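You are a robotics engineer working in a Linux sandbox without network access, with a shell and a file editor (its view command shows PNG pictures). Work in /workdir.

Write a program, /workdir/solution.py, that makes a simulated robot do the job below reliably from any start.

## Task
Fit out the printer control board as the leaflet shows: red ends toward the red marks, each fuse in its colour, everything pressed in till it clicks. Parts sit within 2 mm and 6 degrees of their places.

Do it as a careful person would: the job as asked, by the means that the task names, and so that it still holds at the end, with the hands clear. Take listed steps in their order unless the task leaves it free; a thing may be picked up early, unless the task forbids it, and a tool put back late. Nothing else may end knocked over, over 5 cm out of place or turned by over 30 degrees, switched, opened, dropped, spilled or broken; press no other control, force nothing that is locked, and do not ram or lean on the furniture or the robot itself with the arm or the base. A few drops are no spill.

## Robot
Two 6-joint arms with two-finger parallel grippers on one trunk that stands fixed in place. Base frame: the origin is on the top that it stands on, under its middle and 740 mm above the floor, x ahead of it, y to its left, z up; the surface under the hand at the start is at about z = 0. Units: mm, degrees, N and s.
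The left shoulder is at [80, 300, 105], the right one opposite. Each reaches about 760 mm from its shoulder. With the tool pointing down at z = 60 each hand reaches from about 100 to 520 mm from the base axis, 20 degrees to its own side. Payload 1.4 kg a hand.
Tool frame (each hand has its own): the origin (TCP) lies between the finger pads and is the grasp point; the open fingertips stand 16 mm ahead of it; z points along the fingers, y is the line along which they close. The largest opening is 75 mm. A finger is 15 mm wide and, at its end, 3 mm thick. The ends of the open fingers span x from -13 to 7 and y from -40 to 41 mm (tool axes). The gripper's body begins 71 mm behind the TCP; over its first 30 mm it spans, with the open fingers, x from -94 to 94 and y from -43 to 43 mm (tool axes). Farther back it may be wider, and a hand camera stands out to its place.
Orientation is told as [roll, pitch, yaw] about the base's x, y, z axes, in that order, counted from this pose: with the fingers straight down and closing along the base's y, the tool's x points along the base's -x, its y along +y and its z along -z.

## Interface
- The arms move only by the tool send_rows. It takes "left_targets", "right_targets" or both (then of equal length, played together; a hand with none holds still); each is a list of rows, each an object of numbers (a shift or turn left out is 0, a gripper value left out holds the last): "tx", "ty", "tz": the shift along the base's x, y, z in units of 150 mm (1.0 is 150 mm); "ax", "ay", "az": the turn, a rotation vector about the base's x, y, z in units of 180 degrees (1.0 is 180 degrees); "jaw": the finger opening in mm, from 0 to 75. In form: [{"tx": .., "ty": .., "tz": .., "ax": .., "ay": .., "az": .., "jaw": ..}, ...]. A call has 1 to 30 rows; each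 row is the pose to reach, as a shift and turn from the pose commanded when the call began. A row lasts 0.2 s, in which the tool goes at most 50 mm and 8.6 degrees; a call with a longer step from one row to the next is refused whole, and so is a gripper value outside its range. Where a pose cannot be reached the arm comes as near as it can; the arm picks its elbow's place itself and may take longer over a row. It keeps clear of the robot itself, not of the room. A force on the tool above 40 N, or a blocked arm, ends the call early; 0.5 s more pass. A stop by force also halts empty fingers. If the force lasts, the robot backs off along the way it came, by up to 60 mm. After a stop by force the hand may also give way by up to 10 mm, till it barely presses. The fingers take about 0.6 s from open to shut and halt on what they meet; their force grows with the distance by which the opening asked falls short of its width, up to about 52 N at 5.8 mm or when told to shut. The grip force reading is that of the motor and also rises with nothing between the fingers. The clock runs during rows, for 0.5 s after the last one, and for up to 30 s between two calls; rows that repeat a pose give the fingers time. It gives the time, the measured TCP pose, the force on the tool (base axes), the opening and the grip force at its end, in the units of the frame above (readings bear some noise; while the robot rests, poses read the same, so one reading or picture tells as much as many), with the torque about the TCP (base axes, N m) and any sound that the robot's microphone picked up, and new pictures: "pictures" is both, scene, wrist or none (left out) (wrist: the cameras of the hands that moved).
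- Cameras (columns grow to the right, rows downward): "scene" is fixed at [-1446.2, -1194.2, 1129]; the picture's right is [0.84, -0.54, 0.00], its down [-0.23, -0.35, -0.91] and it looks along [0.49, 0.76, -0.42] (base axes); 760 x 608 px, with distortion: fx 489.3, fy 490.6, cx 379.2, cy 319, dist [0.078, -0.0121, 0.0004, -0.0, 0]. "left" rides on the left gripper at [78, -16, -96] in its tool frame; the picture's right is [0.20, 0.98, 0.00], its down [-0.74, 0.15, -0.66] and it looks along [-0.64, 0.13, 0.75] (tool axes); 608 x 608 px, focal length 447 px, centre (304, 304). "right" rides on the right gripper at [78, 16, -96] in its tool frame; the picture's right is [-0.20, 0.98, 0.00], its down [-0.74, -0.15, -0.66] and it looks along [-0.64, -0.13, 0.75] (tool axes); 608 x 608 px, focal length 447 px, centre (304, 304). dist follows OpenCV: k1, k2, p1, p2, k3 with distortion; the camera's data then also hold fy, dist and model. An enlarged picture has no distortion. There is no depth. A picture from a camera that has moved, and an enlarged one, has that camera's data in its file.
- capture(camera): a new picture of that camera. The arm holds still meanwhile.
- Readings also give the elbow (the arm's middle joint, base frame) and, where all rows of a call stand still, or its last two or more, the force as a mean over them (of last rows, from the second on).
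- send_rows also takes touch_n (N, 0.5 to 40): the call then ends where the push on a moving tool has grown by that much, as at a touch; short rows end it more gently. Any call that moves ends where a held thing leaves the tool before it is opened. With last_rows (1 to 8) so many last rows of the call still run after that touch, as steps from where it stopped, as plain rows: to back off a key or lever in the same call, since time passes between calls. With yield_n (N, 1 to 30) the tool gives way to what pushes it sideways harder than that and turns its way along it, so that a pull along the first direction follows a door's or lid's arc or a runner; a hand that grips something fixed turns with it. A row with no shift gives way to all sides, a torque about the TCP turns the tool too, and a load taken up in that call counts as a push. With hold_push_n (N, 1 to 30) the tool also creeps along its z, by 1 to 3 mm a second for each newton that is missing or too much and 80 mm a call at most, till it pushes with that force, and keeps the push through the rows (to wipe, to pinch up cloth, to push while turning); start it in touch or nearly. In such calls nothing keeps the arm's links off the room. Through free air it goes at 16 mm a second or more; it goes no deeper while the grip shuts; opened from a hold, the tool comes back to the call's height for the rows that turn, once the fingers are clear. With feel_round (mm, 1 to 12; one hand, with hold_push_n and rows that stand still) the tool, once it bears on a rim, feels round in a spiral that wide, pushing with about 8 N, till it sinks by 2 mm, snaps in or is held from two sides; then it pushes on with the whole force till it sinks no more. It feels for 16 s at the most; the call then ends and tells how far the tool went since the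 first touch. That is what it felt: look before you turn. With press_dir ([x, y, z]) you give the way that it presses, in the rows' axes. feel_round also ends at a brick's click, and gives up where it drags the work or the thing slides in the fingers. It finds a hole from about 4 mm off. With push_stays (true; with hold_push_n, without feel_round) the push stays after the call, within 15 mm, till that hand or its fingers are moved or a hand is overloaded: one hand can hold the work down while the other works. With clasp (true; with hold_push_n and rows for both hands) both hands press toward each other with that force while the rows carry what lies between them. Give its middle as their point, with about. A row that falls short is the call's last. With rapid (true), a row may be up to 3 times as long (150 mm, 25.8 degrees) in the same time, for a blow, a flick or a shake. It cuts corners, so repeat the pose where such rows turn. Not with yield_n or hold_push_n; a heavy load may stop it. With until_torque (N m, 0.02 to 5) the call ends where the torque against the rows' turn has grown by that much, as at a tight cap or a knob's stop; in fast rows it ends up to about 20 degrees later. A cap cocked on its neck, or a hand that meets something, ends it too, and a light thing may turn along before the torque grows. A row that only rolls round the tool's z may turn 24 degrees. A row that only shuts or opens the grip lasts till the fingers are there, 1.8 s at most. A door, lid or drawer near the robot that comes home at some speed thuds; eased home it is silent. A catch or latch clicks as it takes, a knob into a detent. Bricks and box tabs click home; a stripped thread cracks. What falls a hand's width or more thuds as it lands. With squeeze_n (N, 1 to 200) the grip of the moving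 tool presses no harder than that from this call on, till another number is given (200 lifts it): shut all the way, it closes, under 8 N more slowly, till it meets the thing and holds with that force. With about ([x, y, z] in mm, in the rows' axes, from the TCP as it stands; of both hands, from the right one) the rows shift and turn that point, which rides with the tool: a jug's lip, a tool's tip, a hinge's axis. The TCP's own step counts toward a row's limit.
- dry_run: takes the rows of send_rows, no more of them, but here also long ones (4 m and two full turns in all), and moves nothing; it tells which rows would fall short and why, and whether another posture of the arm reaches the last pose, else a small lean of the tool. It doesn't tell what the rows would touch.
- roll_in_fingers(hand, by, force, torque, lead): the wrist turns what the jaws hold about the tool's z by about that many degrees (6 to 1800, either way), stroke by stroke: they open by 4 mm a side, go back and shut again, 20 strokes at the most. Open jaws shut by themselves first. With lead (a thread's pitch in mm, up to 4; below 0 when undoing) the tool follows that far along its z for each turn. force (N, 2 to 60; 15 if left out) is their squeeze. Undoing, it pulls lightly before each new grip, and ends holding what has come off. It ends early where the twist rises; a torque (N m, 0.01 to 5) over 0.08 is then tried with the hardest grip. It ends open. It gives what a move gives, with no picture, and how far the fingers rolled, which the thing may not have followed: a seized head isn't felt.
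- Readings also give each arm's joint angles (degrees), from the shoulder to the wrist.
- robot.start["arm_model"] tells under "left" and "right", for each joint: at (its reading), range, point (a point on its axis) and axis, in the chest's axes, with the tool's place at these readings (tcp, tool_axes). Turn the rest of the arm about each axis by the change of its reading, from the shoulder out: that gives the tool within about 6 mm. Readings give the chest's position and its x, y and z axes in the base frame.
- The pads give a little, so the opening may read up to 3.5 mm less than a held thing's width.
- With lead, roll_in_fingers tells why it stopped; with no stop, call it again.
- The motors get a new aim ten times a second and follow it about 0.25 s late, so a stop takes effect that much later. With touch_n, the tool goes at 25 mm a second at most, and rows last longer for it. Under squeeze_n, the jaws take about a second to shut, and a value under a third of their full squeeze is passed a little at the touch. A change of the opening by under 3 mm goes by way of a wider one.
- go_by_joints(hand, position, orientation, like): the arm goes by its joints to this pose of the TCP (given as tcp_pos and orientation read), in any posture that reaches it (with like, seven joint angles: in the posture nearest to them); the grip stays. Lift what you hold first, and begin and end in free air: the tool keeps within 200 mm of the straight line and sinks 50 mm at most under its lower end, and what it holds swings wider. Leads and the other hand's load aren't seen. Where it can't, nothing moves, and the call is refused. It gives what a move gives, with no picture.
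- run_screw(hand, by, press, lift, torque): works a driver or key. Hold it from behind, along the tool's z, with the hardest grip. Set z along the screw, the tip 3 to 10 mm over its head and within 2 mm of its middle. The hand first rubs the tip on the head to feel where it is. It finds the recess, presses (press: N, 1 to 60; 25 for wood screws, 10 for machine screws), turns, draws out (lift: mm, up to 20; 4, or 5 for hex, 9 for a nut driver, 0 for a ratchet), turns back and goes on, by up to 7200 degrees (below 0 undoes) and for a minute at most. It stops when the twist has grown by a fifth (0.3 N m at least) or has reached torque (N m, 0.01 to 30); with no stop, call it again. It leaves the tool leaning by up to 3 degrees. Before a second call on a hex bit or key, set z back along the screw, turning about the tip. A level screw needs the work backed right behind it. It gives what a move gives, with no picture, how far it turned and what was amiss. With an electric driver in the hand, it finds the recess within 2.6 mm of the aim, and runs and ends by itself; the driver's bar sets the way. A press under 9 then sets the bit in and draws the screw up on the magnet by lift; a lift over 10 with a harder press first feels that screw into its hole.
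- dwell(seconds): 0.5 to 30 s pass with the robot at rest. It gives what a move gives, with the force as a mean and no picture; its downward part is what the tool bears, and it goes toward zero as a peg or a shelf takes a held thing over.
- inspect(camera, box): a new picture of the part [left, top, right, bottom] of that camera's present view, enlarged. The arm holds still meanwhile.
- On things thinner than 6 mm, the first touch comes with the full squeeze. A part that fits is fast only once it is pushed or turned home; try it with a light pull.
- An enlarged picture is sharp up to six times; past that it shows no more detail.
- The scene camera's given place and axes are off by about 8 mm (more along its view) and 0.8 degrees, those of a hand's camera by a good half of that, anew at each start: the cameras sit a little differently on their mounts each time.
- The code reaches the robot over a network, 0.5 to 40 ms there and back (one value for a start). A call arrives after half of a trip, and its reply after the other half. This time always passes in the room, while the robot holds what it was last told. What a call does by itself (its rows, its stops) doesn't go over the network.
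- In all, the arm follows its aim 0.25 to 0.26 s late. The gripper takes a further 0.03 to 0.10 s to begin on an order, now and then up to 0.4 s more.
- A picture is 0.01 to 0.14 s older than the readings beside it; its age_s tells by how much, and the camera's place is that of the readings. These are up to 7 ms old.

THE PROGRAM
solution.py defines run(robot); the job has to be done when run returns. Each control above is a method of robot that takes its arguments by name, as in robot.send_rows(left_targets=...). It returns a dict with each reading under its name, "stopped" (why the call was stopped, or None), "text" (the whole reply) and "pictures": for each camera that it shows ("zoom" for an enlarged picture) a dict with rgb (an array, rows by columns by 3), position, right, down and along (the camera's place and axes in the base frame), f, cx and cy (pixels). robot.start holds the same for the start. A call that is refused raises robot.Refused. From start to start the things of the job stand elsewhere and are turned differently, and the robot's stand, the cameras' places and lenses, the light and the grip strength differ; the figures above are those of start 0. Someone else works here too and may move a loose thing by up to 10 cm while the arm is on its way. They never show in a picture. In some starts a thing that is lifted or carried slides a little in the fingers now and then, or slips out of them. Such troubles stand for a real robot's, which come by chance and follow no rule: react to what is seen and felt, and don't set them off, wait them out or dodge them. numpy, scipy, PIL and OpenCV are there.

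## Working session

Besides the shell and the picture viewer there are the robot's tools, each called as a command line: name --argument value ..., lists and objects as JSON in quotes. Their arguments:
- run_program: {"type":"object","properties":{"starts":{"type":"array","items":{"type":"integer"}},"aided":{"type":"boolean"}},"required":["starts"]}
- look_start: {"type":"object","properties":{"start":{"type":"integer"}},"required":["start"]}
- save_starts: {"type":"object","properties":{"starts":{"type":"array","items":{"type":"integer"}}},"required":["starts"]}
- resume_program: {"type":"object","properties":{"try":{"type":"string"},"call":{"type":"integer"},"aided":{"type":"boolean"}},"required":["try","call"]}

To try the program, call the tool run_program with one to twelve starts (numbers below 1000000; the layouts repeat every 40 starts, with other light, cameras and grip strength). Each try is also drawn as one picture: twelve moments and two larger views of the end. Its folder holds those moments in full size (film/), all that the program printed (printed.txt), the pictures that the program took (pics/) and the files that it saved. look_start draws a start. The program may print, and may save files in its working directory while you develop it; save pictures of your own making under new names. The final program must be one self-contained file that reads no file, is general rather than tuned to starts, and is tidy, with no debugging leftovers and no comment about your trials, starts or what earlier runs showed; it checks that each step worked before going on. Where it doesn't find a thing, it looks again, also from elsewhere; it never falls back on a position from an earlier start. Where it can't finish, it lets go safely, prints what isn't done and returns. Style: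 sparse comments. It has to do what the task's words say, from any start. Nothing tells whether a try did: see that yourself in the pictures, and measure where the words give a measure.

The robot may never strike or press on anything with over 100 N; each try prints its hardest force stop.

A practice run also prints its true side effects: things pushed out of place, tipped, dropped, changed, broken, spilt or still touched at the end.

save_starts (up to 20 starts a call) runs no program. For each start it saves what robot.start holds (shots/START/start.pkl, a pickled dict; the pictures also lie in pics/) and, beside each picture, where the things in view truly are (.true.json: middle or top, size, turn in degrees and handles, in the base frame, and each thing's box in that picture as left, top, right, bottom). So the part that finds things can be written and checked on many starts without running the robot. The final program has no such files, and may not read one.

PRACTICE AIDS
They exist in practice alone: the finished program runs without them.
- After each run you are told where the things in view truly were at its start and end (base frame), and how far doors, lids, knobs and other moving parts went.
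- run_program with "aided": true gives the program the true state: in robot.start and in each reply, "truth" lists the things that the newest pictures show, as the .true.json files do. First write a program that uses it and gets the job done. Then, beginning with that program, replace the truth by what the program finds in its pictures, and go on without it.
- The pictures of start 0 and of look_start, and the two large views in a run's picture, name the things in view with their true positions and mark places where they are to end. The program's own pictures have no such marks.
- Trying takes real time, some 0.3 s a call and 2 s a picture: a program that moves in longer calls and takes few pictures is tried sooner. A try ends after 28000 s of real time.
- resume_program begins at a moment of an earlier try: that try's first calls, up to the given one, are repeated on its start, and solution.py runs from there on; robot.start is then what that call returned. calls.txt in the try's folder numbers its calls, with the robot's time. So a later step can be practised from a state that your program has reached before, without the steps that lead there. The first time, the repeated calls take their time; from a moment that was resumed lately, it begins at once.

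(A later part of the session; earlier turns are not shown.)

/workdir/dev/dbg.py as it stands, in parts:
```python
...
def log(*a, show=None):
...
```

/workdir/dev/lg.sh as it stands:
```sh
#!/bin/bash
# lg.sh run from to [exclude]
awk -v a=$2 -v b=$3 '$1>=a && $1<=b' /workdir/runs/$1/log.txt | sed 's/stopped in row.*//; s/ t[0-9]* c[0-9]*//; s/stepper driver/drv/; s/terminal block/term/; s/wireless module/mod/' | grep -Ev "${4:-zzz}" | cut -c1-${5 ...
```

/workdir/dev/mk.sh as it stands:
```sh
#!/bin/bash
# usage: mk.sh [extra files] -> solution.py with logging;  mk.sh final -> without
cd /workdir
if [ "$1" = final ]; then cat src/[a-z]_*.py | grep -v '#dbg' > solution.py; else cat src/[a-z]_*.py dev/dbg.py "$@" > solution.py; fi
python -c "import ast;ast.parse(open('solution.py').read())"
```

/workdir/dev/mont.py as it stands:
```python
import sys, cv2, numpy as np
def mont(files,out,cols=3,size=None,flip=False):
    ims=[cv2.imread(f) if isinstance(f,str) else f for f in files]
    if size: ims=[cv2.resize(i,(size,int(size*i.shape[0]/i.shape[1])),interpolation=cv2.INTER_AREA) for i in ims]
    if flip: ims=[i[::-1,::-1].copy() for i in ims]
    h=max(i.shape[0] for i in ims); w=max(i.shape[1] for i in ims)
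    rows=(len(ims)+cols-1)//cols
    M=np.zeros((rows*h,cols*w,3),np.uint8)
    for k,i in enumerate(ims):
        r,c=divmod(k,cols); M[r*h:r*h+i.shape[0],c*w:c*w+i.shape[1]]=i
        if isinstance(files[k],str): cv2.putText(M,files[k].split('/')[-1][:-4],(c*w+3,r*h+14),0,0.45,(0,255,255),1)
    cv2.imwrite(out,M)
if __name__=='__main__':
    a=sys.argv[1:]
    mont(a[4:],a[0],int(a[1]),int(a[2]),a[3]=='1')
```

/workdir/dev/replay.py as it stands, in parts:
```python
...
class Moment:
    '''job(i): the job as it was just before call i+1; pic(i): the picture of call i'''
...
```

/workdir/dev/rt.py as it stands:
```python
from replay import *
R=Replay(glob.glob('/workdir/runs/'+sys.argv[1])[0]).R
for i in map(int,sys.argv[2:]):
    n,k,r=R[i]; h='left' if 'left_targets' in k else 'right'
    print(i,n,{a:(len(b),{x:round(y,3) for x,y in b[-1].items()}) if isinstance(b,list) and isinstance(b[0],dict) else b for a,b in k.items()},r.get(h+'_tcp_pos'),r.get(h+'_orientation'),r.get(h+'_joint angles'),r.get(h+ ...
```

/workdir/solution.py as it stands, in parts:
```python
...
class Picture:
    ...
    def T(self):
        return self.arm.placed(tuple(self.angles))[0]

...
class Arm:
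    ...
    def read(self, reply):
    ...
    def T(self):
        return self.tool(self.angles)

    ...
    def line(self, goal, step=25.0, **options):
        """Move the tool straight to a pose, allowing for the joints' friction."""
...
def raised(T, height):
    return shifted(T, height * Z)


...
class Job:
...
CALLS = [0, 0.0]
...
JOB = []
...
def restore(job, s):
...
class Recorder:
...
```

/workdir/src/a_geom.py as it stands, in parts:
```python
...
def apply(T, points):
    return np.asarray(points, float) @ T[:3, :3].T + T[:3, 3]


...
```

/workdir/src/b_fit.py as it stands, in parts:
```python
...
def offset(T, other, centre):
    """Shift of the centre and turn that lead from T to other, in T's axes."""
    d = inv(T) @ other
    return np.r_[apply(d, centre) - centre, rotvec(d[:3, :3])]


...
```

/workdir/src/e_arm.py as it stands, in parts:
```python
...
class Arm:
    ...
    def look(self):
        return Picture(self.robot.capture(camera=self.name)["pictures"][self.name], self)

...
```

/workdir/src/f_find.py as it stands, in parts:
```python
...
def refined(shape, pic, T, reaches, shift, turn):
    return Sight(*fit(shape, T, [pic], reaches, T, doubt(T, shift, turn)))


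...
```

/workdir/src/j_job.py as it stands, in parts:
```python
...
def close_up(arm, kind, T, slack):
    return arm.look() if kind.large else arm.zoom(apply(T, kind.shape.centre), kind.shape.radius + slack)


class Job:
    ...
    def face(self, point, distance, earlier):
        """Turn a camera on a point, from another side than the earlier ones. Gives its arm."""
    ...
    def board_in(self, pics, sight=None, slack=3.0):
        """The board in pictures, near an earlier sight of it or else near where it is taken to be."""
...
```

run_program --starts '[6,4,9,36]'

```text
start 6: the program ran to its end; ended at 905 s after 664 calls; force stops 0; side effects: none; picture: runs/031_start6/film.png
truly, at the start (base frame, mm): control board middle [239.0, 141.0, 25.0], turned -174.0 degrees; stepper driver middle [554.0, 564.0, 11.0], turned 36.0 degrees; blue fuse middle [359.0, -266.0, 8.0], turned -150.0 degrees; terminal block middle [261.0, -11.0, 18.0], turned 0.0 degrees; terminal block middle [111.0, -123.0, 12.0], turned -121.0 degrees; wireless module middle [378.0, -346.0, 7.0], turned -140.0 degrees; fan bridge middle [447.0, 144.0, 22.0], turned 87.0 degrees; driver tray middle [348.0, 455.0, 7.0], turned -90.0 degrees; fuse tray middle [348.0, -135.0, 7.0], turned -90.0 degrees; control board leaflet middle [629.0, 179.0, 133.0], turned -92.0 degrees; label feeder middle [319.0, -560.0, 38.0], turned -90.0 degrees; shipping label middle [286.0, -560.0, 75.0], turned -90.0 degrees; cable clip packet middle [148.0, -525.0, 13.0], turned -86.0 degrees; printed house middle [148.0, -620.0, 20.0], turned -96.0 degrees; printed pulley middle [48.0, -530.0, 13.0], turned -90.0 degrees
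truly, at the end (base frame, mm): control board middle [236.0, 145.0, 25.0], turned -171.0 degrees; stepper driver middle [240.0, 123.0, 53.0], turned -172.0 degrees; stepper driver middle [175.0, 113.0, 53.0], turned -171.0 degrees; stepper driver middle [207.0, 118.0, 53.0], turned -171.0 degrees; red fuse middle [309.0, 184.0, 53.0], turned -171.0 degrees; blue fuse middle [278.0, 179.0, 53.0], turned -171.0 degrees; terminal block middle [240.0, 176.0, 52.0], turned 9.0 degrees; terminal block middle [201.0, 170.0, 52.0], turned 9.0 degrees; wireless module middle [159.0, 159.0, 48.0], turned -171.0 degrees; fan bridge middle [240.0, 123.0, 62.0], turned -171.0 degrees; shipping label middle [286.0, -560.0, 75.0], turned -90.0 degrees; cable clip packet middle [148.0, -525.0, 13.0], turned -86.0 degrees; driver tray middle [348.0, 455.0, 7.0], turned -90.0 degrees; label feeder middle [319.0, -560.0, 38.0], turned -90.0 degrees; printed pulley middle [48.0, -530.0, 13.0], turned -90.0 degrees; printed house middle [148.0, -620.0, 20.0], turned -96.0 degrees
truly, parts that move: white carton left top flap turns from 90 (shut) to 0 (open) degrees: 0 at the start, 0 to 0 on the way, 0 at the end; white carton left wall turns from 90 (shut) to 0 (open) degrees: 2 at the start, 2 to 2 on the way, 2 at the end
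All parts are fitted.

start 4: the program ran to its end; ended at 1036 s after 870 calls; force stops 6, the hardest at 47 N; side effects: none; picture: runs/031_start4/film.png
truly, at the start (base frame, mm): control board middle [283.0, 160.0, 25.0], turned -14.0 degrees; stepper driver middle [442.0, 370.0, 17.0], turned 88.0 degrees; stepper driver middle [433.0, 268.0, 11.0], turned -110.0 degrees; stepper driver middle [459.0, 197.0, 11.0], turned -102.0 degrees; stepper driver middle [353.0, 544.0, 17.0], turned -138.0 degrees; stepper driver middle [614.0, 422.0, 11.0], turned -130.0 degrees; terminal block middle [363.0, 28.0, 12.0], turned -104.0 degrees; terminal block middle [301.0, -207.0, 18.0], turned 12.0 degrees; wireless module middle [186.0, -84.0, 11.0], turned -111.0 degrees; fan bridge middle [364.0, -172.0, 28.0], turned -91.0 degrees; fuse tray middle [314.0, -171.0, 7.0], turned -91.0 degrees; driver tray middle [348.0, 455.0, 7.0], turned -90.0 degrees; control board leaflet middle [624.0, 172.0, 133.0], turned -89.0 degrees; label feeder middle [319.0, -560.0, 38.0], turned -90.0 degrees; shipping label middle [286.0, -560.0, 75.0], turned -90.0 degrees; cable clip packet middle [148.0, -525.0, 13.0], turned -86.0 degrees
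truly, at the end (base frame, mm): control board middle [282.0, 161.0, 25.0], turned -14.0 degrees; blue fuse middle [231.0, 147.0, 51.0], turned -14.0 degrees; terminal block middle [267.0, 134.0, 52.0], turned -14.0 degrees; terminal block middle [305.0, 124.0, 52.0], turned 165.0 degrees; wireless module middle [274.0, 41.0, 7.0], turned 0.0 degrees; fan bridge middle [288.0, 182.0, 62.0], turned -14.0 degrees; shipping label middle [286.0, -560.0, 75.0], turned -90.0 degrees; cable clip packet middle [148.0, -525.0, 13.0], turned -86.0 degrees; driver tray middle [348.0, 455.0, 7.0], turned -90.0 degrees; label feeder middle [319.0, -560.0, 38.0], turned -90.0 degrees; printed pulley middle [48.0, -530.0, 13.0], turned -90.0 degrees; printed house middle [148.0, -620.0, 20.0], turned -96.0 degrees; fuse tray middle [314.0, -171.0, 7.0], turned -91.0 degrees; printed cube middle [48.0, -620.0, 18.0], turned -82.0 degrees; white carton left top flap middle [224.0, -765.0, 9.0], turned to 0.0 degrees (shut 90.0, open 0.0); white carton left wall middle [133.0, -765.0, 9.0], turned to 2.0 degrees (shut 90.0, open 0.0)
truly, parts that move: white carton left top flap turns from 90 (shut) to 0 (open) degrees: 0 at the start, 0 to 0 on the way, 0 at the end; white carton left wall turns from 90 (shut) to 0 (open) degrees: 2 at the start, 2 to 2 on the way, 2 at the end
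Not fitted: wireless module

start 9: the program ran to its end; ended at 1064 s after 706 calls; force stops 0; side effects: none; picture: runs/031_start9/film.png
truly, at the start (base frame, mm): control board middle [303.0, -39.0, 25.0], turned 70.0 degrees; stepper driver middle [445.0, 75.0, 11.0], turned -176.0 degrees; stepper driver middle [245.0, 295.0, 8.0], turned -179.0 degrees; stepper driver middle [372.0, 170.0, 17.0], turned 29.0 degrees; stepper driver middle [459.0, 208.0, 18.0], turned 87.0 degrees; stepper driver middle [471.0, 8.0, 11.0], turned 87.0 degrees; red fuse middle [471.0, -105.0, 2.0], turned -50.0 degrees; blue fuse middle [420.0, 5.0, 2.0], turned -86.0 degrees; terminal block middle [228.0, -187.0, 12.0], turned -151.0 degrees; terminal block middle [163.0, -243.0, 12.0], turned 60.0 degrees; wireless module middle [89.0, -453.0, 7.0], turned 121.0 degrees; fan bridge middle [434.0, -430.0, 25.0], turned 121.0 degrees; driver tray middle [362.0, 270.0, 7.0], turned -90.0 degrees; fuse tray middle [366.0, -350.0, 7.0], turned -88.0 degrees; control board leaflet middle [621.0, -22.0, 133.0], turned -90.0 degrees; cloth tray middle [388.0, 675.0, 13.0], turned -90.0 degrees
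truly, at the end (base frame, mm): control board middle [307.0, -52.0, 25.0], turned 68.0 degrees; stepper driver middle [287.0, -44.0, 53.0], turned 67.0 degrees; stepper driver middle [197.0, 101.0, 7.0], turned 59.0 degrees; stepper driver middle [300.0, -13.0, 53.0], turned 67.0 degrees; stepper driver middle [312.0, 17.0, 53.0], turned 68.0 degrees; stepper driver middle [262.0, -105.0, 53.0], turned 67.0 degrees; red fuse middle [303.0, -135.0, 51.0], turned -112.0 degrees; blue fuse middle [420.0, 5.0, 2.0], turned -86.0 degrees; terminal block middle [332.0, -71.0, 52.0], turned 67.0 degrees; terminal block middle [347.0, -35.0, 52.0], turned 68.0 degrees; wireless module middle [360.0, 6.0, 51.0], turned 68.0 degrees; fan bridge middle [287.0, -44.0, 62.0], turned -113.0 degrees; fuse tray middle [366.0, -350.0, 7.0], turned -88.0 degrees; cloth tray middle [388.0, 675.0, 13.0], turned -90.0 degrees; cable clip packet middle [148.0, -725.0, 13.0], turned -86.0 degrees; shipping label middle [286.0, -760.0, 75.0], turned -90.0 degrees
Not fitted: stepper driver, blue fuse

start 36: the program ran to its end; ended at 999 s after 680 calls; force stops 2, the hardest at 42 N; side effects: none; picture: runs/031_start36/film.png
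truly, at the start (base frame, mm): control board middle [411.0, 65.0, 25.0], turned -115.0 degrees; stepper driver middle [380.0, 426.0, 17.0], turned -131.0 degrees; stepper driver middle [444.0, 401.0, 17.0], turned -16.0 degrees; stepper driver middle [443.0, 275.0, 18.0], turned 135.0 degrees; terminal block middle [482.0, -133.0, 12.0], turned 162.0 degrees; wireless module middle [392.0, -355.0, 14.0], turned 41.0 degrees; fan bridge middle [443.0, -234.0, 25.0], turned -154.0 degrees; driver tray middle [348.0, 355.0, 7.0], turned -90.0 degrees; fuse tray middle [326.0, -232.0, 7.0], turned -85.0 degrees; control board leaflet middle [618.0, 60.0, 133.0], turned -90.0 degrees; label feeder middle [319.0, -660.0, 38.0], turned -90.0 degrees; shipping label middle [286.0, -660.0, 75.0], turned -90.0 degrees; cable clip packet middle [148.0, -625.0, 13.0], turned -86.0 degrees
truly, at the end (base frame, mm): control board middle [411.0, 65.0, 25.0], turned -115.0 degrees; stepper driver middle [403.0, -4.0, 53.0], turned -115.0 degrees; stepper driver middle [445.0, 86.0, 53.0], turned -115.0 degrees; stepper driver middle [431.0, 56.0, 53.0], turned -115.0 degrees; stepper driver middle [459.0, 116.0, 53.0], turned -115.0 degrees; stepper driver middle [417.0, 26.0, 53.0], turned -114.0 degrees; red fuse middle [420.0, 147.0, 51.0], turned -115.0 degrees; blue fuse middle [406.0, 118.0, 52.0], turned 65.0 degrees; terminal block middle [387.0, 85.0, 52.0], turned 65.0 degrees; terminal block middle [257.0, 12.0, 12.0], turned -132.0 degrees; wireless module middle [356.0, 9.0, 50.0], turned -115.0 degrees; fan bridge middle [431.0, 56.0, 62.0], turned -115.0 degrees; driver tray middle [348.0, 355.0, 7.0], turned -90.0 degrees; fuse tray middle [326.0, -232.0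, 7.0], turned -85.0 degrees; shipping label middle [286.0, -660.0, 75.0], turned -90.0 degrees; cable clip packet middle [148.0, -625.0, 13.0], turned -86.0 degrees
truly, parts that move: white carton left wall turns from 90 (shut) to 0 (open) degrees: 2 at the start, 2 to 2 on the way, 2 at the end; white carton left bottom flap turns from 90 (shut) to 0 (open) degrees: 0 at the start, 0 to 0 on the way, 0 at the end; white carton left top flap turns from 90 (shut) to 0 (open) degrees: 0 at the start, 0 to 0 on the way, 0 at the end
Not fitted: terminal block
```

```bash
cd /workdir; cat > dev/sm.sh <<'E'
#!/bin/bash
# summary of the odd events in a run
for r in "$@"; do for d in /workdir/runs/$r; do echo "== $(basename $d) $(tail -1 $d/log.txt | cut -d' ' -f1-3)"; sed 's/ t[0-9]* c[0-9]*//; s/stepper driver/drv/; s/terminal block/term/; s/wireless module/mod/; s/stopped in row [0-9]* (\(.\)[a-z]* hand): /\1:/; s/the force on the tool//; s/(the readings.*//; s/changed by as.*//; s/(None None)//' $d/log.txt | grep -E 'SETBACK|DRAG|dragged| ! |way ' | grep -v 'heard: snap) *$' | cut -c1-${W:-120} | head -${N:-22}; done; done
E
chmod +x dev/sm.sh; dev/sm.sh '031*'; grep -E 'STEP|pushed|harder|confirm' runs/031_start6/log.txt | sed 's/ t[0-9]* c[0-9]*//' | tail -32 | cut -c1-100
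```

```text
== 031_start36 679 t995 c160
136 ! (heard: snap) l: 
163 ! (heard: snap) l: 
190 ! (heard: snap) l: 
238 ! () l: passed its limit at 40 N 
247 ! () l: passed its limit at 42 N 
264 ! (heard: snap) l: 
271 SETBACK the drv is no longer where it was 
288 SETBACK the fingers didn't get round the part (l: 
292 DRAG drv [417.1 497.4 8.7] left [ 0. 0. -1.] 28.93 [22.6 8.2 0. ]
303 dragged [22.9 9.5 0.6] 28.50 [-3.4 -2.9 -0.2]
324 SETBACK the other hand didn't get the drv 
396 SETBACK the other hand didn't get the blue fuse 
424 ! (heard: snap) l: 
429 DRAG red fuse [ 222.7 -380.1 8.4] right [ 0. 0. -1.] 0.00 [22.6 8.2 0. ]
437 dragged [9.6 4.6 1. ] 0.20 [-4.4 -1.4 6.8]
497 ! (heard: snap) l: 
521 ! (heard: snap) l: 
545 SETBACK the other hand didn't get the term 
557 SETBACK the other hand didn't get the term 
569 SETBACK the other hand didn't get the term 
581 SETBACK the other hand didn't get the term 
593 SETBACK the other hand didn't get the term 
== 031_start4 869 t1033 c115
125 ! (heard: snap) l: 
151 ! (heard: snap) l: 
179 ! (heard: snap) l: 
207 ! (heard: snap) l: 
212 DRAG drv [612.6 430.5 11.2] left [ 0.5 -0.5 -0.7] 25.42 [-12. 20.8 0. ]
220 SETBACK the fingers didn't get down to the drv (l: 
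224 DRAG drv [612.8 429.2 12.1] left [ 0.5 -0.5 -0.7] 25.45 [-12. 20.8 0. ]
233 dragged [-13.4 20.3 -1.2] 25.00 [0.9 1. 1.6]
260 ! (heard: snap) l: 
311 ! (heard: snap) r: 
378 ! (heard: snap) l: 
403 ! (heard: snap) l: 
430 ! (heard: snap) r: 
510 ! () l: passed its limit at 42 N 
511 ! () l: passed its limit at 47 N 
520 ! () l: passed its limit at 46 N 
521 ! () l: passed its limit at 44 N 
524 SETBACK the mod doesn't go in 
579 SETBACK the mod doesn't go in 
629 ! () l: passed its limit at 46 N 
630 ! () l: passed its limit at 47 N 
639 SETBACK the mod doesn't go in 
== 031_start6 663 t901 c127
143 ! (heard: snap) l: 
252 ! (heard: snap) l: 
305 ! (heard: snap) l: 
310 DRAG blue fuse [ 356.8 -274.4 8.3] right [ 0. 0. -1.] 0.00 [ 4.2 23.6 0. ]
318 dragged [ 0.5 17.8 1.2] 0.30 [-2.8 -2.8 6.5]
404 SETBACK the board is no longer where it was 
418 SETBACK the other hand didn't get the blue fuse 
437 ! (heard: snap) l: 
447 DRAG red fuse [ 253. -189.4 8.3] right [ 0. 0. -1.] 0.00 [ 18.4 -15.4 0. ]
455 dragged [ 11.5 -12.2 1.7] 0.00 [-3.7 0.5 4.2]
521 ! (heard: snap) l: 
546 ! (heard: snap) l: 
576 ! (heard: snap) r: 
588 SETBACK the mod is no longer where it was 
658 ! (heard: snap) l: 
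== 031_start9 705 t1060 c166
131 ! (heard: snap) l: 
157 ! (heard: snap) l: 
182 ! (heard: snap) l: 
210 ! (heard: snap) l: 
215 DRAG drv [235.4 294.6 7.7] left [ 0. 0.5 -0.9] 35.12 [-22.6 -8.2 0. ]
225 dragged [-25.5 -7.6 1.3] 35.30 [0.9 0.4 1.3]
236 SETBACK the fingers didn't get round the part (l: 
247 SETBACK the fingers didn't get round the part (l: 
251 DRAG drv [218.2 285.7 6.3] left [-0.2 0. -1. ] 29.05 [-4.2 23.6 0. ]
257 SETBACK the fingers didn't get down to the drv (l: 
271 SETBACK the fingers didn't get round the part (l: 
278 SETBACK the hand met something on its way down 
283 SETBACK the drv is no longer where it was 
297 DRAG drv [219.4 286.8 7.8] left [-0.2 0. -1. ] 30.59 [-4.2 23.6 0. ]
304 SETBACK the fingers didn't get down to the drv (l: 
315 SETBACK the fingers didn't get round the part (l: 
337 SETBACK the other hand didn't get the drv 
372 SETBACK the fingers didn't get round the part (None r: 
377 SETBACK the blue fuse is no longer where it was 
540 way (0 8 1) (0 9.79)
596 ! (heard: snap) r: 
645 ! (heard: snap) r: 
389 pushed 18 -1.30  -7.16 [1.1 2.3] [ 0.4 -0.6 2.2]
390 harder 18  -8.60 [-3.5 4.3 2.5]
391 harder 30  -14.72 [-4.6 16.8 25. ]
399 pushed 25 2.40  -6.83 [-0.8 -2.2] [-0.5 -0.9 1.8]
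400 harder 18  -11.66 [-0.6 0.8 8.7]
401 harder 30  -14.45 [-2. 6.6 16.8]
411 STEP pass left 8.66 10
423 STEP seat left 0.70 [-46. -27. 41.6]
435 pushed 10 0  -2.07 [ 0.9 -1.9] [-2.6 2.3 -1.5]
436 harder 18  -2.47 [-3.5 0.9 1.1]
437 harder 30 click -4.66 [-3.5 1.2 13. ]
442 confirm [ 0.6 -0.2 0.6 -0.5 -0. 1.7] 0.35
447 confirm [-0.1 0.5 -0.3 -0.3 -0.3 -0.5] 0.47
474 STEP put right 13.34 [171.8 4.8 2.5]
492 STEP pass right 7.09 0
510 STEP seat left 0.00 [-78. -27. 41.6]
521 pushed 10 0 click -0.41 [ 0.8 -0.2] [-3.3 2.4 -6.8]
526 confirm [-0.1 -0.6 -0.2 0.4 -0.4 0.4] 0.73
538 STEP seat left 0.00 [ -8. -30. 40.1]
546 pushed 10 0 click -1.33 [0.8 0.4] [-2.9 1.8 0. ]
551 confirm [ 0.1 0. 0. -0.1 -0.3 -0.1] 0.78
565 STEP seat right 0.13 [ 31. -30. 40.1]
576 pushed 10 0 click -1.44 [ 0.9 -0.7] [-2. -5.9 -3.8]
581 confirm [-0.1 0. 0.1 0.2 0.1 0.3] 0.78
617 STEP seat right 0.93 [ 74. -26. 42.1]
627 pushed 10 0  1.60 [ 0.1 -0.2] [-0.7 -2.9 5.1]
628 harder 18 click -5.44 [ 0.3 -0.2 18.7]
633 confirm [ 0.8 -0.1 -0.9 -0.6 -0.3 -0.3] 0.51
646 STEP seat left 0.00 [ 0. 22. 39.6]
657 pushed 10 0  6.10 [-0.1 0.7] [-0.8 0.6 -2.8]
658 harder 18 click -0.36 [0.8 0.8 2.5]
663 confirm [-0.2 -0.1 -0.3 -0.2 0.1 -0. ] 0.95
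```

```bash
cd /workdir; dev/lg.sh 031_start6 318 447 'follow|aim|recog|candid' 105 | head -64
```

```text
318 dragged [ 0.5 17.8 1.2] 0.30 [-2.8 -2.8 6.5]
324 identified [ 356.1 -257.9 8.6] (blue fuse [-1. -0. 0.] -15.87 0.80)
324 PICK blue fuse [ 356.1 -257.9 8.6] right 189 19.10 0.77 [ 0.4 0.2 -0.9]
331 down [-0.1 0.2 0.3] 
332 grasp blue fuse 17.90 19.10 [-0.6 0.3 0.2 0.1 0.3 -0. ]
335 hold blue fuse 17.90 [ 0.9 -0.3 -1.3 -0.2 1.9 -0.5] 0.91
335 STEP pass right 8.65 19
338 hold blue fuse 17.90 [ 2.1 0.2 -2.3 0.1 -1.1 0.3] 0.65
347 grasp blue fuse 4.50 5.00 [-0.7 0.7 0.1 -0.1 0.2 0.2]
351 hold blue fuse 4.50 [ 3.6 0.4 -0.6 0.1 0.2 0.5] 0.87
351 STEP seat left 0.70 [-46. -27. 41.6]
353 hold blue fuse 4.50 [ 0.6 -0.2 -0.9 -0. 0.9 -0.3] 0.82
354 board [ 0.2 -1.2 -0.5 -0.3 -0.3 -0.1] 0.86
357 hold blue fuse 4.50 [ 0.4 -0.1 -0.6 0.1 0.2 -0. ] 0.61
357 board [ 0.5 0.4 0.2 -0. 0.1 -0.1] 0.78
360 pushed 10 0  3.37 [-0.9 1.5] [-2.3 1.3 0. ]
361 harder 18  3.10 [-3.3 2.5 1. ]
362 harder 30  1.49 [-1.1 -0.6 13.4]
365 hold blue fuse 4.50 [ 0.1 -0.1 -0.2 -0.1 -0.2 -0.1] 0.58
365 board [ 0.1 -0.3 -0.2 0. -0.1 0. ] 0.76
370 pushed 10 0  3.08 [-0.4 0.5] [-1.7 1.3 0.7]
371 harder 18  2.99 [-3.3 1.8 2.2]
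372 harder 30  1.51 [-1.8 -1.7 15.1]
375 hold blue fuse 4.50 [ 2.8 -0.1 -2.6 -0.1 -59.6 -0.1] 0.50
375 board [-0.2 -0.3 0.2 0. -0.1 0. ] 0.74
380 pushed 18 1.30  -3.15 [ 2.3 -1.9] [-0.3 -0.8 4.9]
381 harder 18  -3.55 [-2.5 3.2 3.2]
382 harder 30  -7.91 [-0.8 -0.1 12.8]
385 hold blue fuse 4.50 [ 0. 0. -6. -0.8 -2.2 -0.3] 0.43
385 board [-0.2 0.1 1. 0. 0.3 0.1] 0.76
389 pushed 18 -1.30  -7.16 [1.1 2.3] [ 0.4 -0.6 2.2]
390 harder 18  -8.60 [-3.5 4.3 2.5]
391 harder 30  -14.72 [-4.6 16.8 25. ]
394 hold blue fuse 4.30 [-2.3 0. -1.3 0.9 -0.7 0.3] 0.58
394 board [ 0.2 0.5 -0.1 0. 0.1 -0. ] 0.78
399 pushed 25 2.40  -6.83 [-0.8 -2.2] [-0.5 -0.9 1.8]
400 harder 18  -11.66 [-0.6 0.8 8.7]
401 harder 30  -14.45 [-2. 6.6 16.8]
404 hold blue fuse 4.30 [ 2. 0.1 -2. 0.1 -0.1 -0. ] 0.43
404 board [ 0.3 -0.1 0.3 0. -0. -0. ] 0.26
404 SETBACK the board is no longer where it was (None None)
410 board [ 0.2 -3.7 -0.4 -0.1 -0.3 3. ] 0.90
411 hold blue fuse 4.30 [ 4. 0. 9.3 0.3 29.8 0. ] 0.39
411 STEP pass left 8.66 10
415 hold blue fuse 4.30 [ 4.9 -0. 8.2 0.1 18.9 -0.1] 0.39
418 SETBACK the other hand didn't get the blue fuse (None None)
422 board [-0.4 0.1 -0.4 0.2 -0.3 -0. ] 0.92
423 hold blue fuse 4.30 [ 3.9 0. 10. 0.3 31. 0. ] 0.44
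423 STEP seat left 0.70 [-46. -27. 41.6]
426 hold blue fuse 4.30 [-0.4 -0.1 0.5 0. 1.4 -0.3] 0.67
427 board [ 1.8 -0.1 0.2 -0.1 0. 0.1] 0.81
430 hold blue fuse 4.30 [-0.2 0. 0.3 -0.2 0.9 0.2] 0.61
430 board [ 0.1 0.7 0. 0. -0. -0.1] 0.87
435 pushed 10 0  -2.07 [ 0.9 -1.9] [-2.6 2.3 -1.5]
436 harder 18  -2.47 [-3.5 0.9 1.1]
437 ! (heard: snap) 
437 harder 30 click -4.66 [-3.5 1.2 13. ]
442 board [-0.8 -0. 0.3 -0.7 0.1 0.2] 0.81
442 confirm [ 0.6 -0.2 0.6 -0.5 -0. 1.7] 0.35
444 board [-1.2 -1.5 -2. -0.7 -0.1 0.1] 0.82
446 board [ 1. 1.8 -0.2 -0.1 0.1 -0.1] 0.84
447 board [-0. -0.2 0.7 0. 0.3 0. ] 0.76
447 confirm [-0.1 0.5 -0.3 -0.3 -0.3 -0.5] 0.47
447 DRAG red fuse [ 253. -189.4 8.3] right [ 0. 0. -1.] 0.00 [ 18.4 -15.4 0. ]
```

```bash
cd /workdir/runs/031_start6; python ../../dev/mont.py /tmp/m.png 4 340 1 o0338_hold.jpg o0351_hold.jpg o0357_hold.jpg o0357_board.jpg o0365_hold.jpg o0375_hold.jpg o0385_hold.jpg o0404_hold.jpg o0430_hold.jpg o0442_confirm.jpg o0526_confirm.jpg o0633_confirm.jpg
```

```text
(no output)
```

View /tmp/m.png

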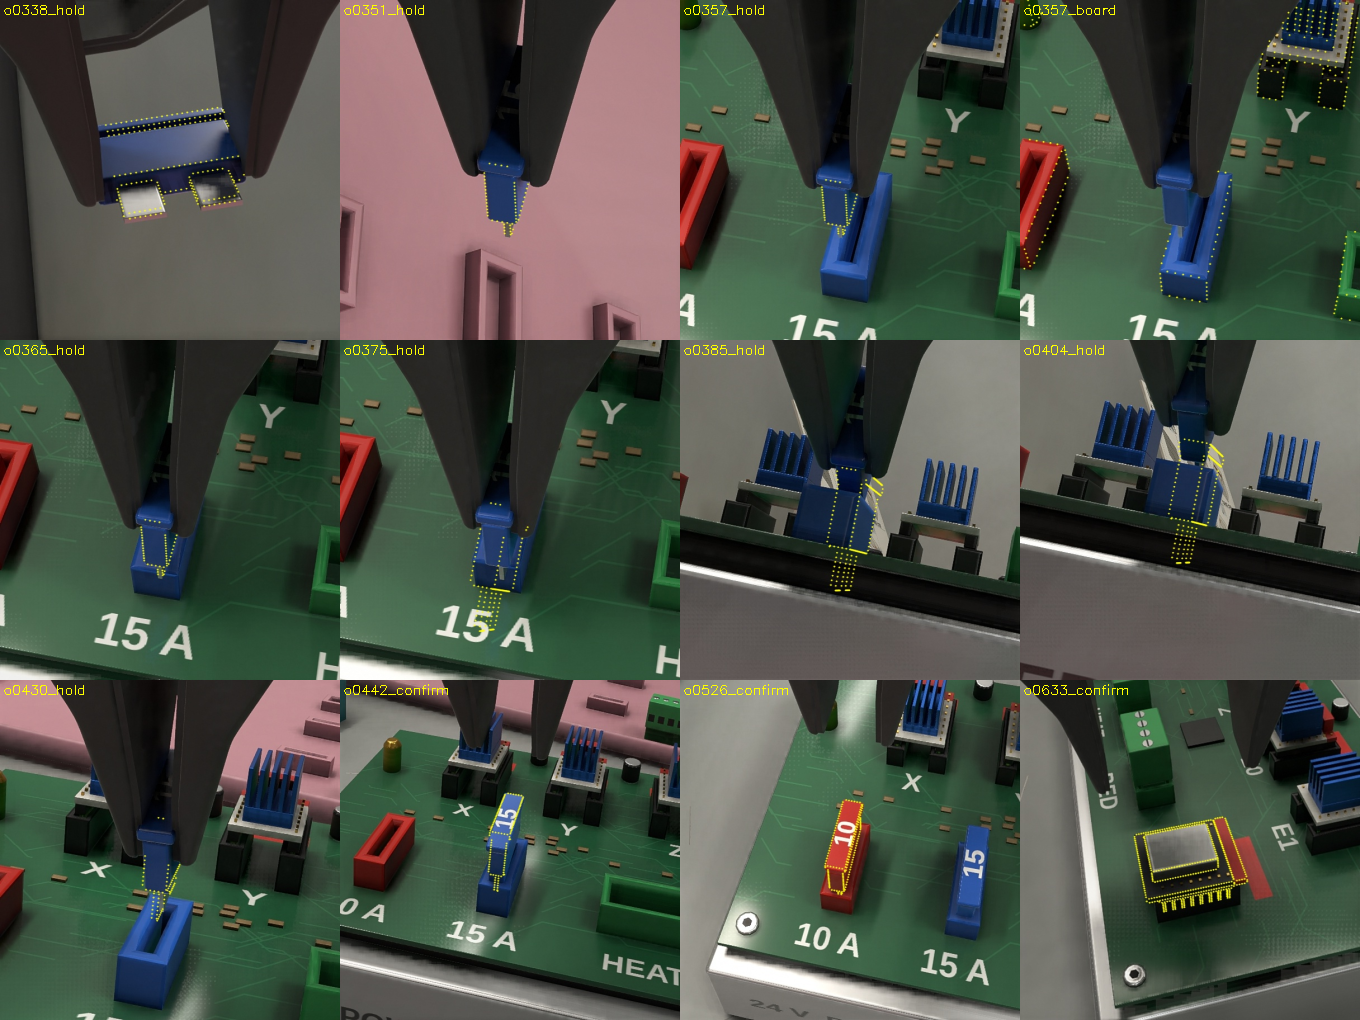

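```bash
cd /workdir; cat > dev/rs.py <<'E'
# rs.py RUN call script : solution.py that resumes with the job's state; script defines trial(job)
import sys,pickle,base64,glob,os
from replay import *
M=Moment(sys.argv[1]); i=int(sys.argv[2]); st=M.S[i]; s0=M.R.R[0][2]
os.system('/workdir/dev/mk.sh '+sys.argv[3])
open('/workdir/solution.py','a').write('''
import base64, types
def run(robot):
    st, s0 = pickle.loads(base64.b64decode(%r))
    robot = Recorder(robot); now = robot.start; robot.start = s0; CALLS[0] = %d
    job = Job(robot); restore(job, st); JOB.append(job)
    for a in job.arms: a.read(now)
    trial(job)
'''%(base64.b64encode(pickle.dumps((st,s0))),i))
E
cat > /tmp/t.py <<'E'

def trial(job):
    a = job.arms[0]; z = a.T[2, 3]; p = a.T[:3, 3]
    a.line(raised(a.T, -14), step=4, touch_n=8); print(a.T[:3, 3] - p)
    r = a.robot.send_rows(left_targets=[{}] * 5, hold_push_n=20, feel_round=4, press_dir=[0, 0, -1]); a.read(r)
    print(a.T[:3, 3] - p, a.clicked, r['clock'], [l for l in r['text'].split('\n') if not re.match(r'(left|right)_|clock|chest|head', l)])
E
cd dev; OMP_NUM_THREADS=1 python rs.py 031_start6 359 /tmp/t.py; cd ..; dev/lg.sh 031_start4 470 530 'follow|aim|recog|candid' 105 | head -34
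```

```text
472 hold mod 21.40 [ 0.1 -0. -0.2 -0.1 0.1 -0. ] 0.92
472 board [-0. -0.2 -0.3 -0.1 0.1 -0.1] 0.91
474 pushed 10 0  2.51 [-0. -0.9] [-3.6 3.1 -2.8]
475 harder 18  0.12 [-5.3 3.1 0.2]
476 harder 30  -0.26 [-4.1 1.7 5.6]
479 hold mod 21.40 [ 0.2 -0. -0. 0. 0.9 0. ] 0.90
479 board [-1.2 -0.7 1.3 0. -0.3 -0.3] 0.92
484 pushed 10 0  3.23 [0.6 3.1] [0.2 0. 0.7]
485 harder 18  2.94 [-3.2 1.3 0.4]
486 harder 30  -4.83 [-2.1 -5.6 25.6]
489 hold mod 21.40 [ 0.4 -0.2 0.7 -0.6 -10.7 0.3] 0.88
489 board [ 0.6 1. -1.9 0.1 0.3 0.4] 0.91
494 pushed 18 1.30  2.28 [-2.1 -0.8] [-3.8 2.7 -0.7]
495 harder 18  2.09 [-3.9 2.3 0.5]
496 harder 30  -5.41 [-2.4 -0.1 28. ]
499 hold mod 21.40 [-0.5 0.1 0.6 -0.1 -0.5 0.3] 0.85
499 board [ 0.4 -0.6 -0.8 -0. 0.1 0.1] 0.93
504 pushed 18 -1.30  4.83 [0.6 1.6] [-3.7 3.1 -0.4]
507 hold mod 21.40 [ 0.1 -0. 0.2 0.1 -1.8 -0.2] 0.86
507 board [ 0.3 -0. 1.5 -0.1 -0.2 0.1] 0.93
509 pushed 25 2.40  0.68 [-0.1 -2. ] [-0.5 -1. 19. ]
510 ! () 
510 harder 18  1.01 [-2.3 0.9 15. ]
511 ! () 
511 harder 30  1.13 [-3.3 0.5 16.5]
514 hold mod 21.40 [-0.4 0.1 0.5 0. -0.2 0.3] 0.84
514 board [-0.7 -0.1 -0.2 0. 0. 0. ] 0.88
519 pushed 25 -2.40  1.66 [0.8 2.3] [ 0.2 -0.5 22.2]
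520 ! () 
520 harder 18  1.89 [-1.9 0.5 14.5]
521 ! () 
521 harder 30  2.11 [-2.4 0.5 15.3]
524 hold mod 21.40 [ 0.2 -0.1 0.1 -0.1 -2.7 -0.2] 0.82
524 board [ 0.6 -0.5 -0.3 -0. -0. -0. ] 0.90
```

resume_program --try "031_start6" --call 359

```text
start 6: the program ran to its end; ended at 526 s after 2 calls; force stops 0; side effects: cb fuse1 is still touched; picture: runs/032_start6/film.png
truly, at the start (base frame, mm): control board middle [239.0, 141.0, 25.0], turned -174.0 degrees; stepper driver middle [554.0, 564.0, 11.0], turned 36.0 degrees; blue fuse middle [359.0, -266.0, 8.0], turned -150.0 degrees; terminal block middle [261.0, -11.0, 18.0], turned 0.0 degrees; terminal block middle [111.0, -123.0, 12.0], turned -121.0 degrees; wireless module middle [378.0, -346.0, 7.0], turned -140.0 degrees; fan bridge middle [447.0, 144.0, 22.0], turned 87.0 degrees; driver tray middle [348.0, 455.0, 7.0], turned -90.0 degrees; fuse tray middle [348.0, -135.0, 7.0], turned -90.0 degrees; control board leaflet middle [629.0, 179.0, 133.0], turned -92.0 degrees; label feeder middle [319.0, -560.0, 38.0], turned -90.0 degrees; shipping label middle [286.0, -560.0, 75.0], turned -90.0 degrees; cable clip packet middle [148.0, -525.0, 13.0], turned -86.0 degrees; printed house middle [148.0, -620.0, 20.0], turned -96.0 degrees; printed pulley middle [48.0, -530.0, 13.0], turned -90.0 degrees
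truly, at the end (base frame, mm): control board middle [239.0, 141.0, 25.0], turned -174.0 degrees; stepper driver middle [242.0, 119.0, 53.0], turned -174.0 degrees; stepper driver middle [307.0, 126.0, 53.0], turned -174.0 degrees; stepper driver middle [274.0, 122.0, 53.0], turned -174.0 degrees; stepper driver middle [176.0, 112.0, 53.0], turned -174.0 degrees; stepper driver middle [209.0, 115.0, 53.0], turned -174.0 degrees; terminal block middle [261.0, -11.0, 18.0], turned 0.0 degrees; terminal block middle [111.0, -123.0, 12.0], turned -121.0 degrees; wireless module middle [378.0, -346.0, 7.0], turned -140.0 degrees; fan bridge middle [447.0, 144.0, 22.0], turned 87.0 degrees; shipping label middle [286.0, -560.0, 75.0], turned -90.0 degrees; cable clip packet middle [148.0, -525.0, 13.0], turned -86.0 degrees; label feeder middle [319.0, -560.0, 38.0], turned -90.0 degrees; printed pulley middle [48.0, -530.0, 13.0], turned -90.0 degrees; driver tray middle [348.0, 455.0, 7.0], turned -90.0 degrees; printed house middle [148.0, -620.0, 20.0], turned -96.0 degrees
truly, parts that move: white carton left top flap turns from 90 (shut) to 0 (open) degrees: 0 at the start, 0 to 0 on the way, 0 at the end; white carton left wall turns from 90 (shut) to 0 (open) degrees: 2 at the start, 2 to 2 on the way, 2 at the end; white carton left bottom flap turns from 90 (shut) to 0 (open) degrees: 0 at the start, 0 to 0 on the way, 0 at the end
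[-0.7  1.6 -5.1]
[  0.2  -2.8 -11.4] True 526.4 ["left joints allow a turn about the tool's z of: [70.0, -180.0]", 'the left tool went since the first touch: [0.9, -4.0, -5.4]', 'heard: snap', 'stopped in row 5 (left hand): it sank and bears again, or is held from two sides; the commanded pose is now the measured one']
```

```bash
cd /workdir; dev/lg.sh 031_start4 436 471 'recog|candid' 105; OMP_NUM_THREADS=1 python dev/rt.py 031_start4 474 2>/dev/null| cut -c1-250; cd runs/031_start4; python ../../dev/mont.py /tmp/m.png 4 340 1 $(ls o04[4-6]*follow.jpg | tail -1) o0472_hold.jpg o0472_board.jpg o0479_hold.jpg o0479_board.jpg o0489_hold.jpg o0514_hold.jpg o0514_board.jpg
```

```text
437 follow mod [-1.8 -3.3 6.4 9.5 -3.8 2.5] 0.65 0.43
439 follow mod [ 0.5 -2.2 0.1 0.2 -0.1 0.1] 0.73 0.34
443 follow mod [-0.2 -0.1 -0.4 0.2 -0.1 -0.1] 0.71 0.28
443 down [-0.5 -0.3 0.2] None
444 grasp mod 20.90 22.60 [-0.2 0.5 1. -0.1 -0.1 0.1]
447 hold mod 20.90 [-0.3 0.1 -0.2 0.3 0. -0.3] 0.88
447 STEP put right 4.72 [280.1 40. 0. ]
449 hold mod 20.90 [ 0. 0. -0.2 -0.1 -0.2 -0.2] 0.75
451 put 1.41 
454 PICK mod [282.1 39.7 8.8] left 37 22.60 0.30 [ 0. -0. -1.]
457 follow mod [ 2.9 -1.9 -2.1 0.4 -0.7 0.5] 0.90 0.70
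459 follow mod [ 0.2 -0.2 0.8 0. 0.7 0. ] 0.92 0.37
462 follow mod [-1.1 0.6 -0.3 -0.1 0. 0. ] 0.95 0.27
462 down [-0.3 0.8 0.6] None
463 grasp mod 21.40 22.60 [ 0.1 0.6 0.9 -0.1 -0. 0. ]
466 hold mod 21.40 [-0.1 0. 0. -0. 0.3 0.1] 0.90
466 STEP seat left 0.47 [ 74. -26. 42.1]
468 hold mod 21.40 [-0.1 -0. 0.1 0. -0.1 0.1] 0.92
469 board [ 2.6 0.9 0.6 -0.1 -0.1 -0.3] 0.93
474 send_rows {'left_targets': (4, {'tx': 0.0, 'ty': -0.001, 'tz': -0.105, 'ax': 0.0, 'ay': 0.001, 'az': 0.001}), 'touch_n': 10} [345.9, 116.6, 66.6] [0.4, -0.7, -102.5] [39.1, 19.1, 0.0, 95.4, 64.8, 89.5, -63.4] [-3.6, 3.1, -2.8] | stopped in row 4 
```

View /tmp/m.png

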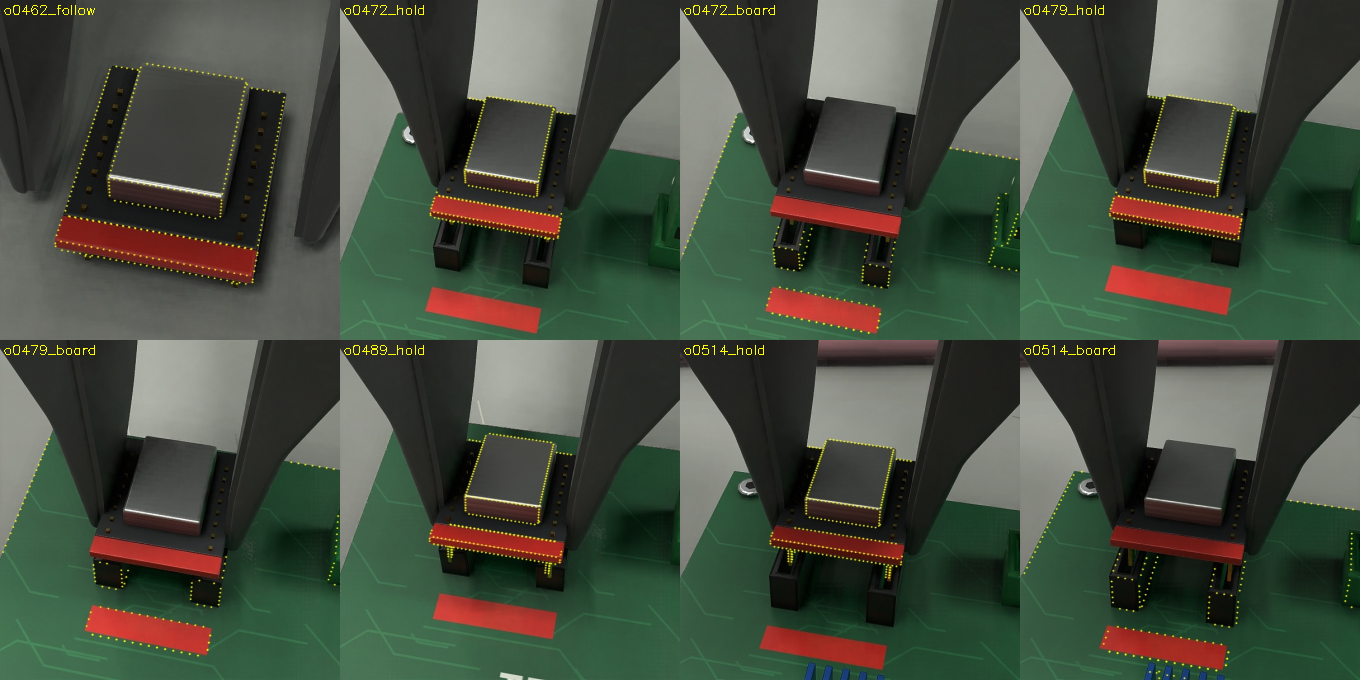

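```bash
cd /workdir; cat > /tmp/t.py <<'E'

def trial(job):
    w = job.world; robot = job.arms[0].robot
    for kind, seat in w.seated[5:7] + w.seated[9:10]:
        e = []
        for k in range(2):
            a = job.face(apply(w.board @ seat, kind.shape.centre), 170, e)
            b = job.board_in([a.look()]); pic = close_up(a, kind, b.T @ seat, 12); T = job.board_in([pic], b, 1.0).T @ seat
            s = refined(kind.shape, pic, T, kind.reaches, (0.3, 0.3, 3), 2); log('m', show=(pic, kind.shape, T))
            print(kind.name, offset(T, s.T, kind.shape.centre), round(s.found, 2))
        r = robot.capture(camera=a.name)
        print([(t['centre'], t['size'], t.get('tilt'), t['foot_top_z']) for t in r['truth'] if t['name'] == kind.name])
E
cd dev; OMP_NUM_THREADS=1 python rs.py 031_start6 663 /tmp/t.py
```

```text
(no output)
```

resume_program --try "031_start6" --call 663 --aided true

```text
start 6: the program ran to its end; ended at 927 s after 22 calls; force stops 0; side effects: none; picture: runs/033_start6/film.png
truly, at the start (base frame, mm): control board middle [239.0, 141.0, 25.0], turned -174.0 degrees; stepper driver middle [554.0, 564.0, 11.0], turned 36.0 degrees; blue fuse middle [359.0, -266.0, 8.0], turned -150.0 degrees; terminal block middle [261.0, -11.0, 18.0], turned 0.0 degrees; terminal block middle [111.0, -123.0, 12.0], turned -121.0 degrees; wireless module middle [378.0, -346.0, 7.0], turned -140.0 degrees; fan bridge middle [447.0, 144.0, 22.0], turned 87.0 degrees; driver tray middle [348.0, 455.0, 7.0], turned -90.0 degrees; fuse tray middle [348.0, -135.0, 7.0], turned -90.0 degrees; control board leaflet middle [629.0, 179.0, 133.0], turned -92.0 degrees; label feeder middle [319.0, -560.0, 38.0], turned -90.0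 degrees; shipping label middle [286.0, -560.0, 75.0], turned -90.0 degrees; cable clip packet middle [148.0, -525.0, 13.0], turned -86.0 degrees; printed house middle [148.0, -620.0, 20.0], turned -96.0 degrees; printed pulley middle [48.0, -530.0, 13.0], turned -90.0 degrees
truly, at the end (base frame, mm): control board middle [236.0, 145.0, 25.0], turned -171.0 degrees; stepper driver middle [272.0, 129.0, 53.0], turned -171.0 degrees; stepper driver middle [174.0, 113.0, 53.0], turned -171.0 degrees; stepper driver middle [207.0, 118.0, 53.0], turned -171.0 degrees; terminal block middle [156.0, 245.0, 10.0], turned 173.0 degrees; terminal block middle [201.0, 170.0, 52.0], turned 9.0 degrees; wireless module middle [159.0, 159.0, 49.0], turned -171.0 degrees; fan bridge middle [265.0, -55.0, 25.0], turned -169.0 degrees; shipping label middle [286.0, -560.0, 75.0], turned -90.0 degrees; cable clip packet middle [148.0, -525.0, 13.0], turned -86.0 degrees; label feeder middle [319.0, -560.0, 38.0], turned -90.0 degrees; printed pulley middle [48.0, -530.0, 13.0], turned -90.0 degrees; printed house middle [148.0, -620.0, 20.0], turned -96.0 degrees; printed cube middle [48.0, -620.0, 18.0], turned -82.0 degrees; fuse tray middle [348.0, -135.0, 7.0], turned -90.0 degrees; driver tray middle [348.0, 455.0, 7.0], turned -90.0 degrees
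blue fuse [-0.2 -0.3  1.2  0.5 -0.8  0.7] 0.59
blue fuse [-0.2 -0.2 -0.2  1.  -0.2  0.1] 0.61
[([277.0, 178.0, 51.0], [5.0, 19.0, 19.0], 0, [42.0, 61.0])]
red fuse [-0.   0.   0.9  0.   0.6  0.1] 0.4
red fuse [-0.   0.   0.2  0.  -1.  -0. ] 0.35
[([294.0, 185.0, 42.0], [5.0, 19.0, 19.0], 86, [39.0, 45.0])]
wireless module [-0.1  0.  -0.4  0.5  0.2 -0.4] 0.7
wireless module [-0.1 -0.  -0.  -0.5  0.9 -0.2] 0.56
[([159.0, 159.0, 49.0], [22.0, 27.0, 14.0], 1, [41.0, 56.0])]
```

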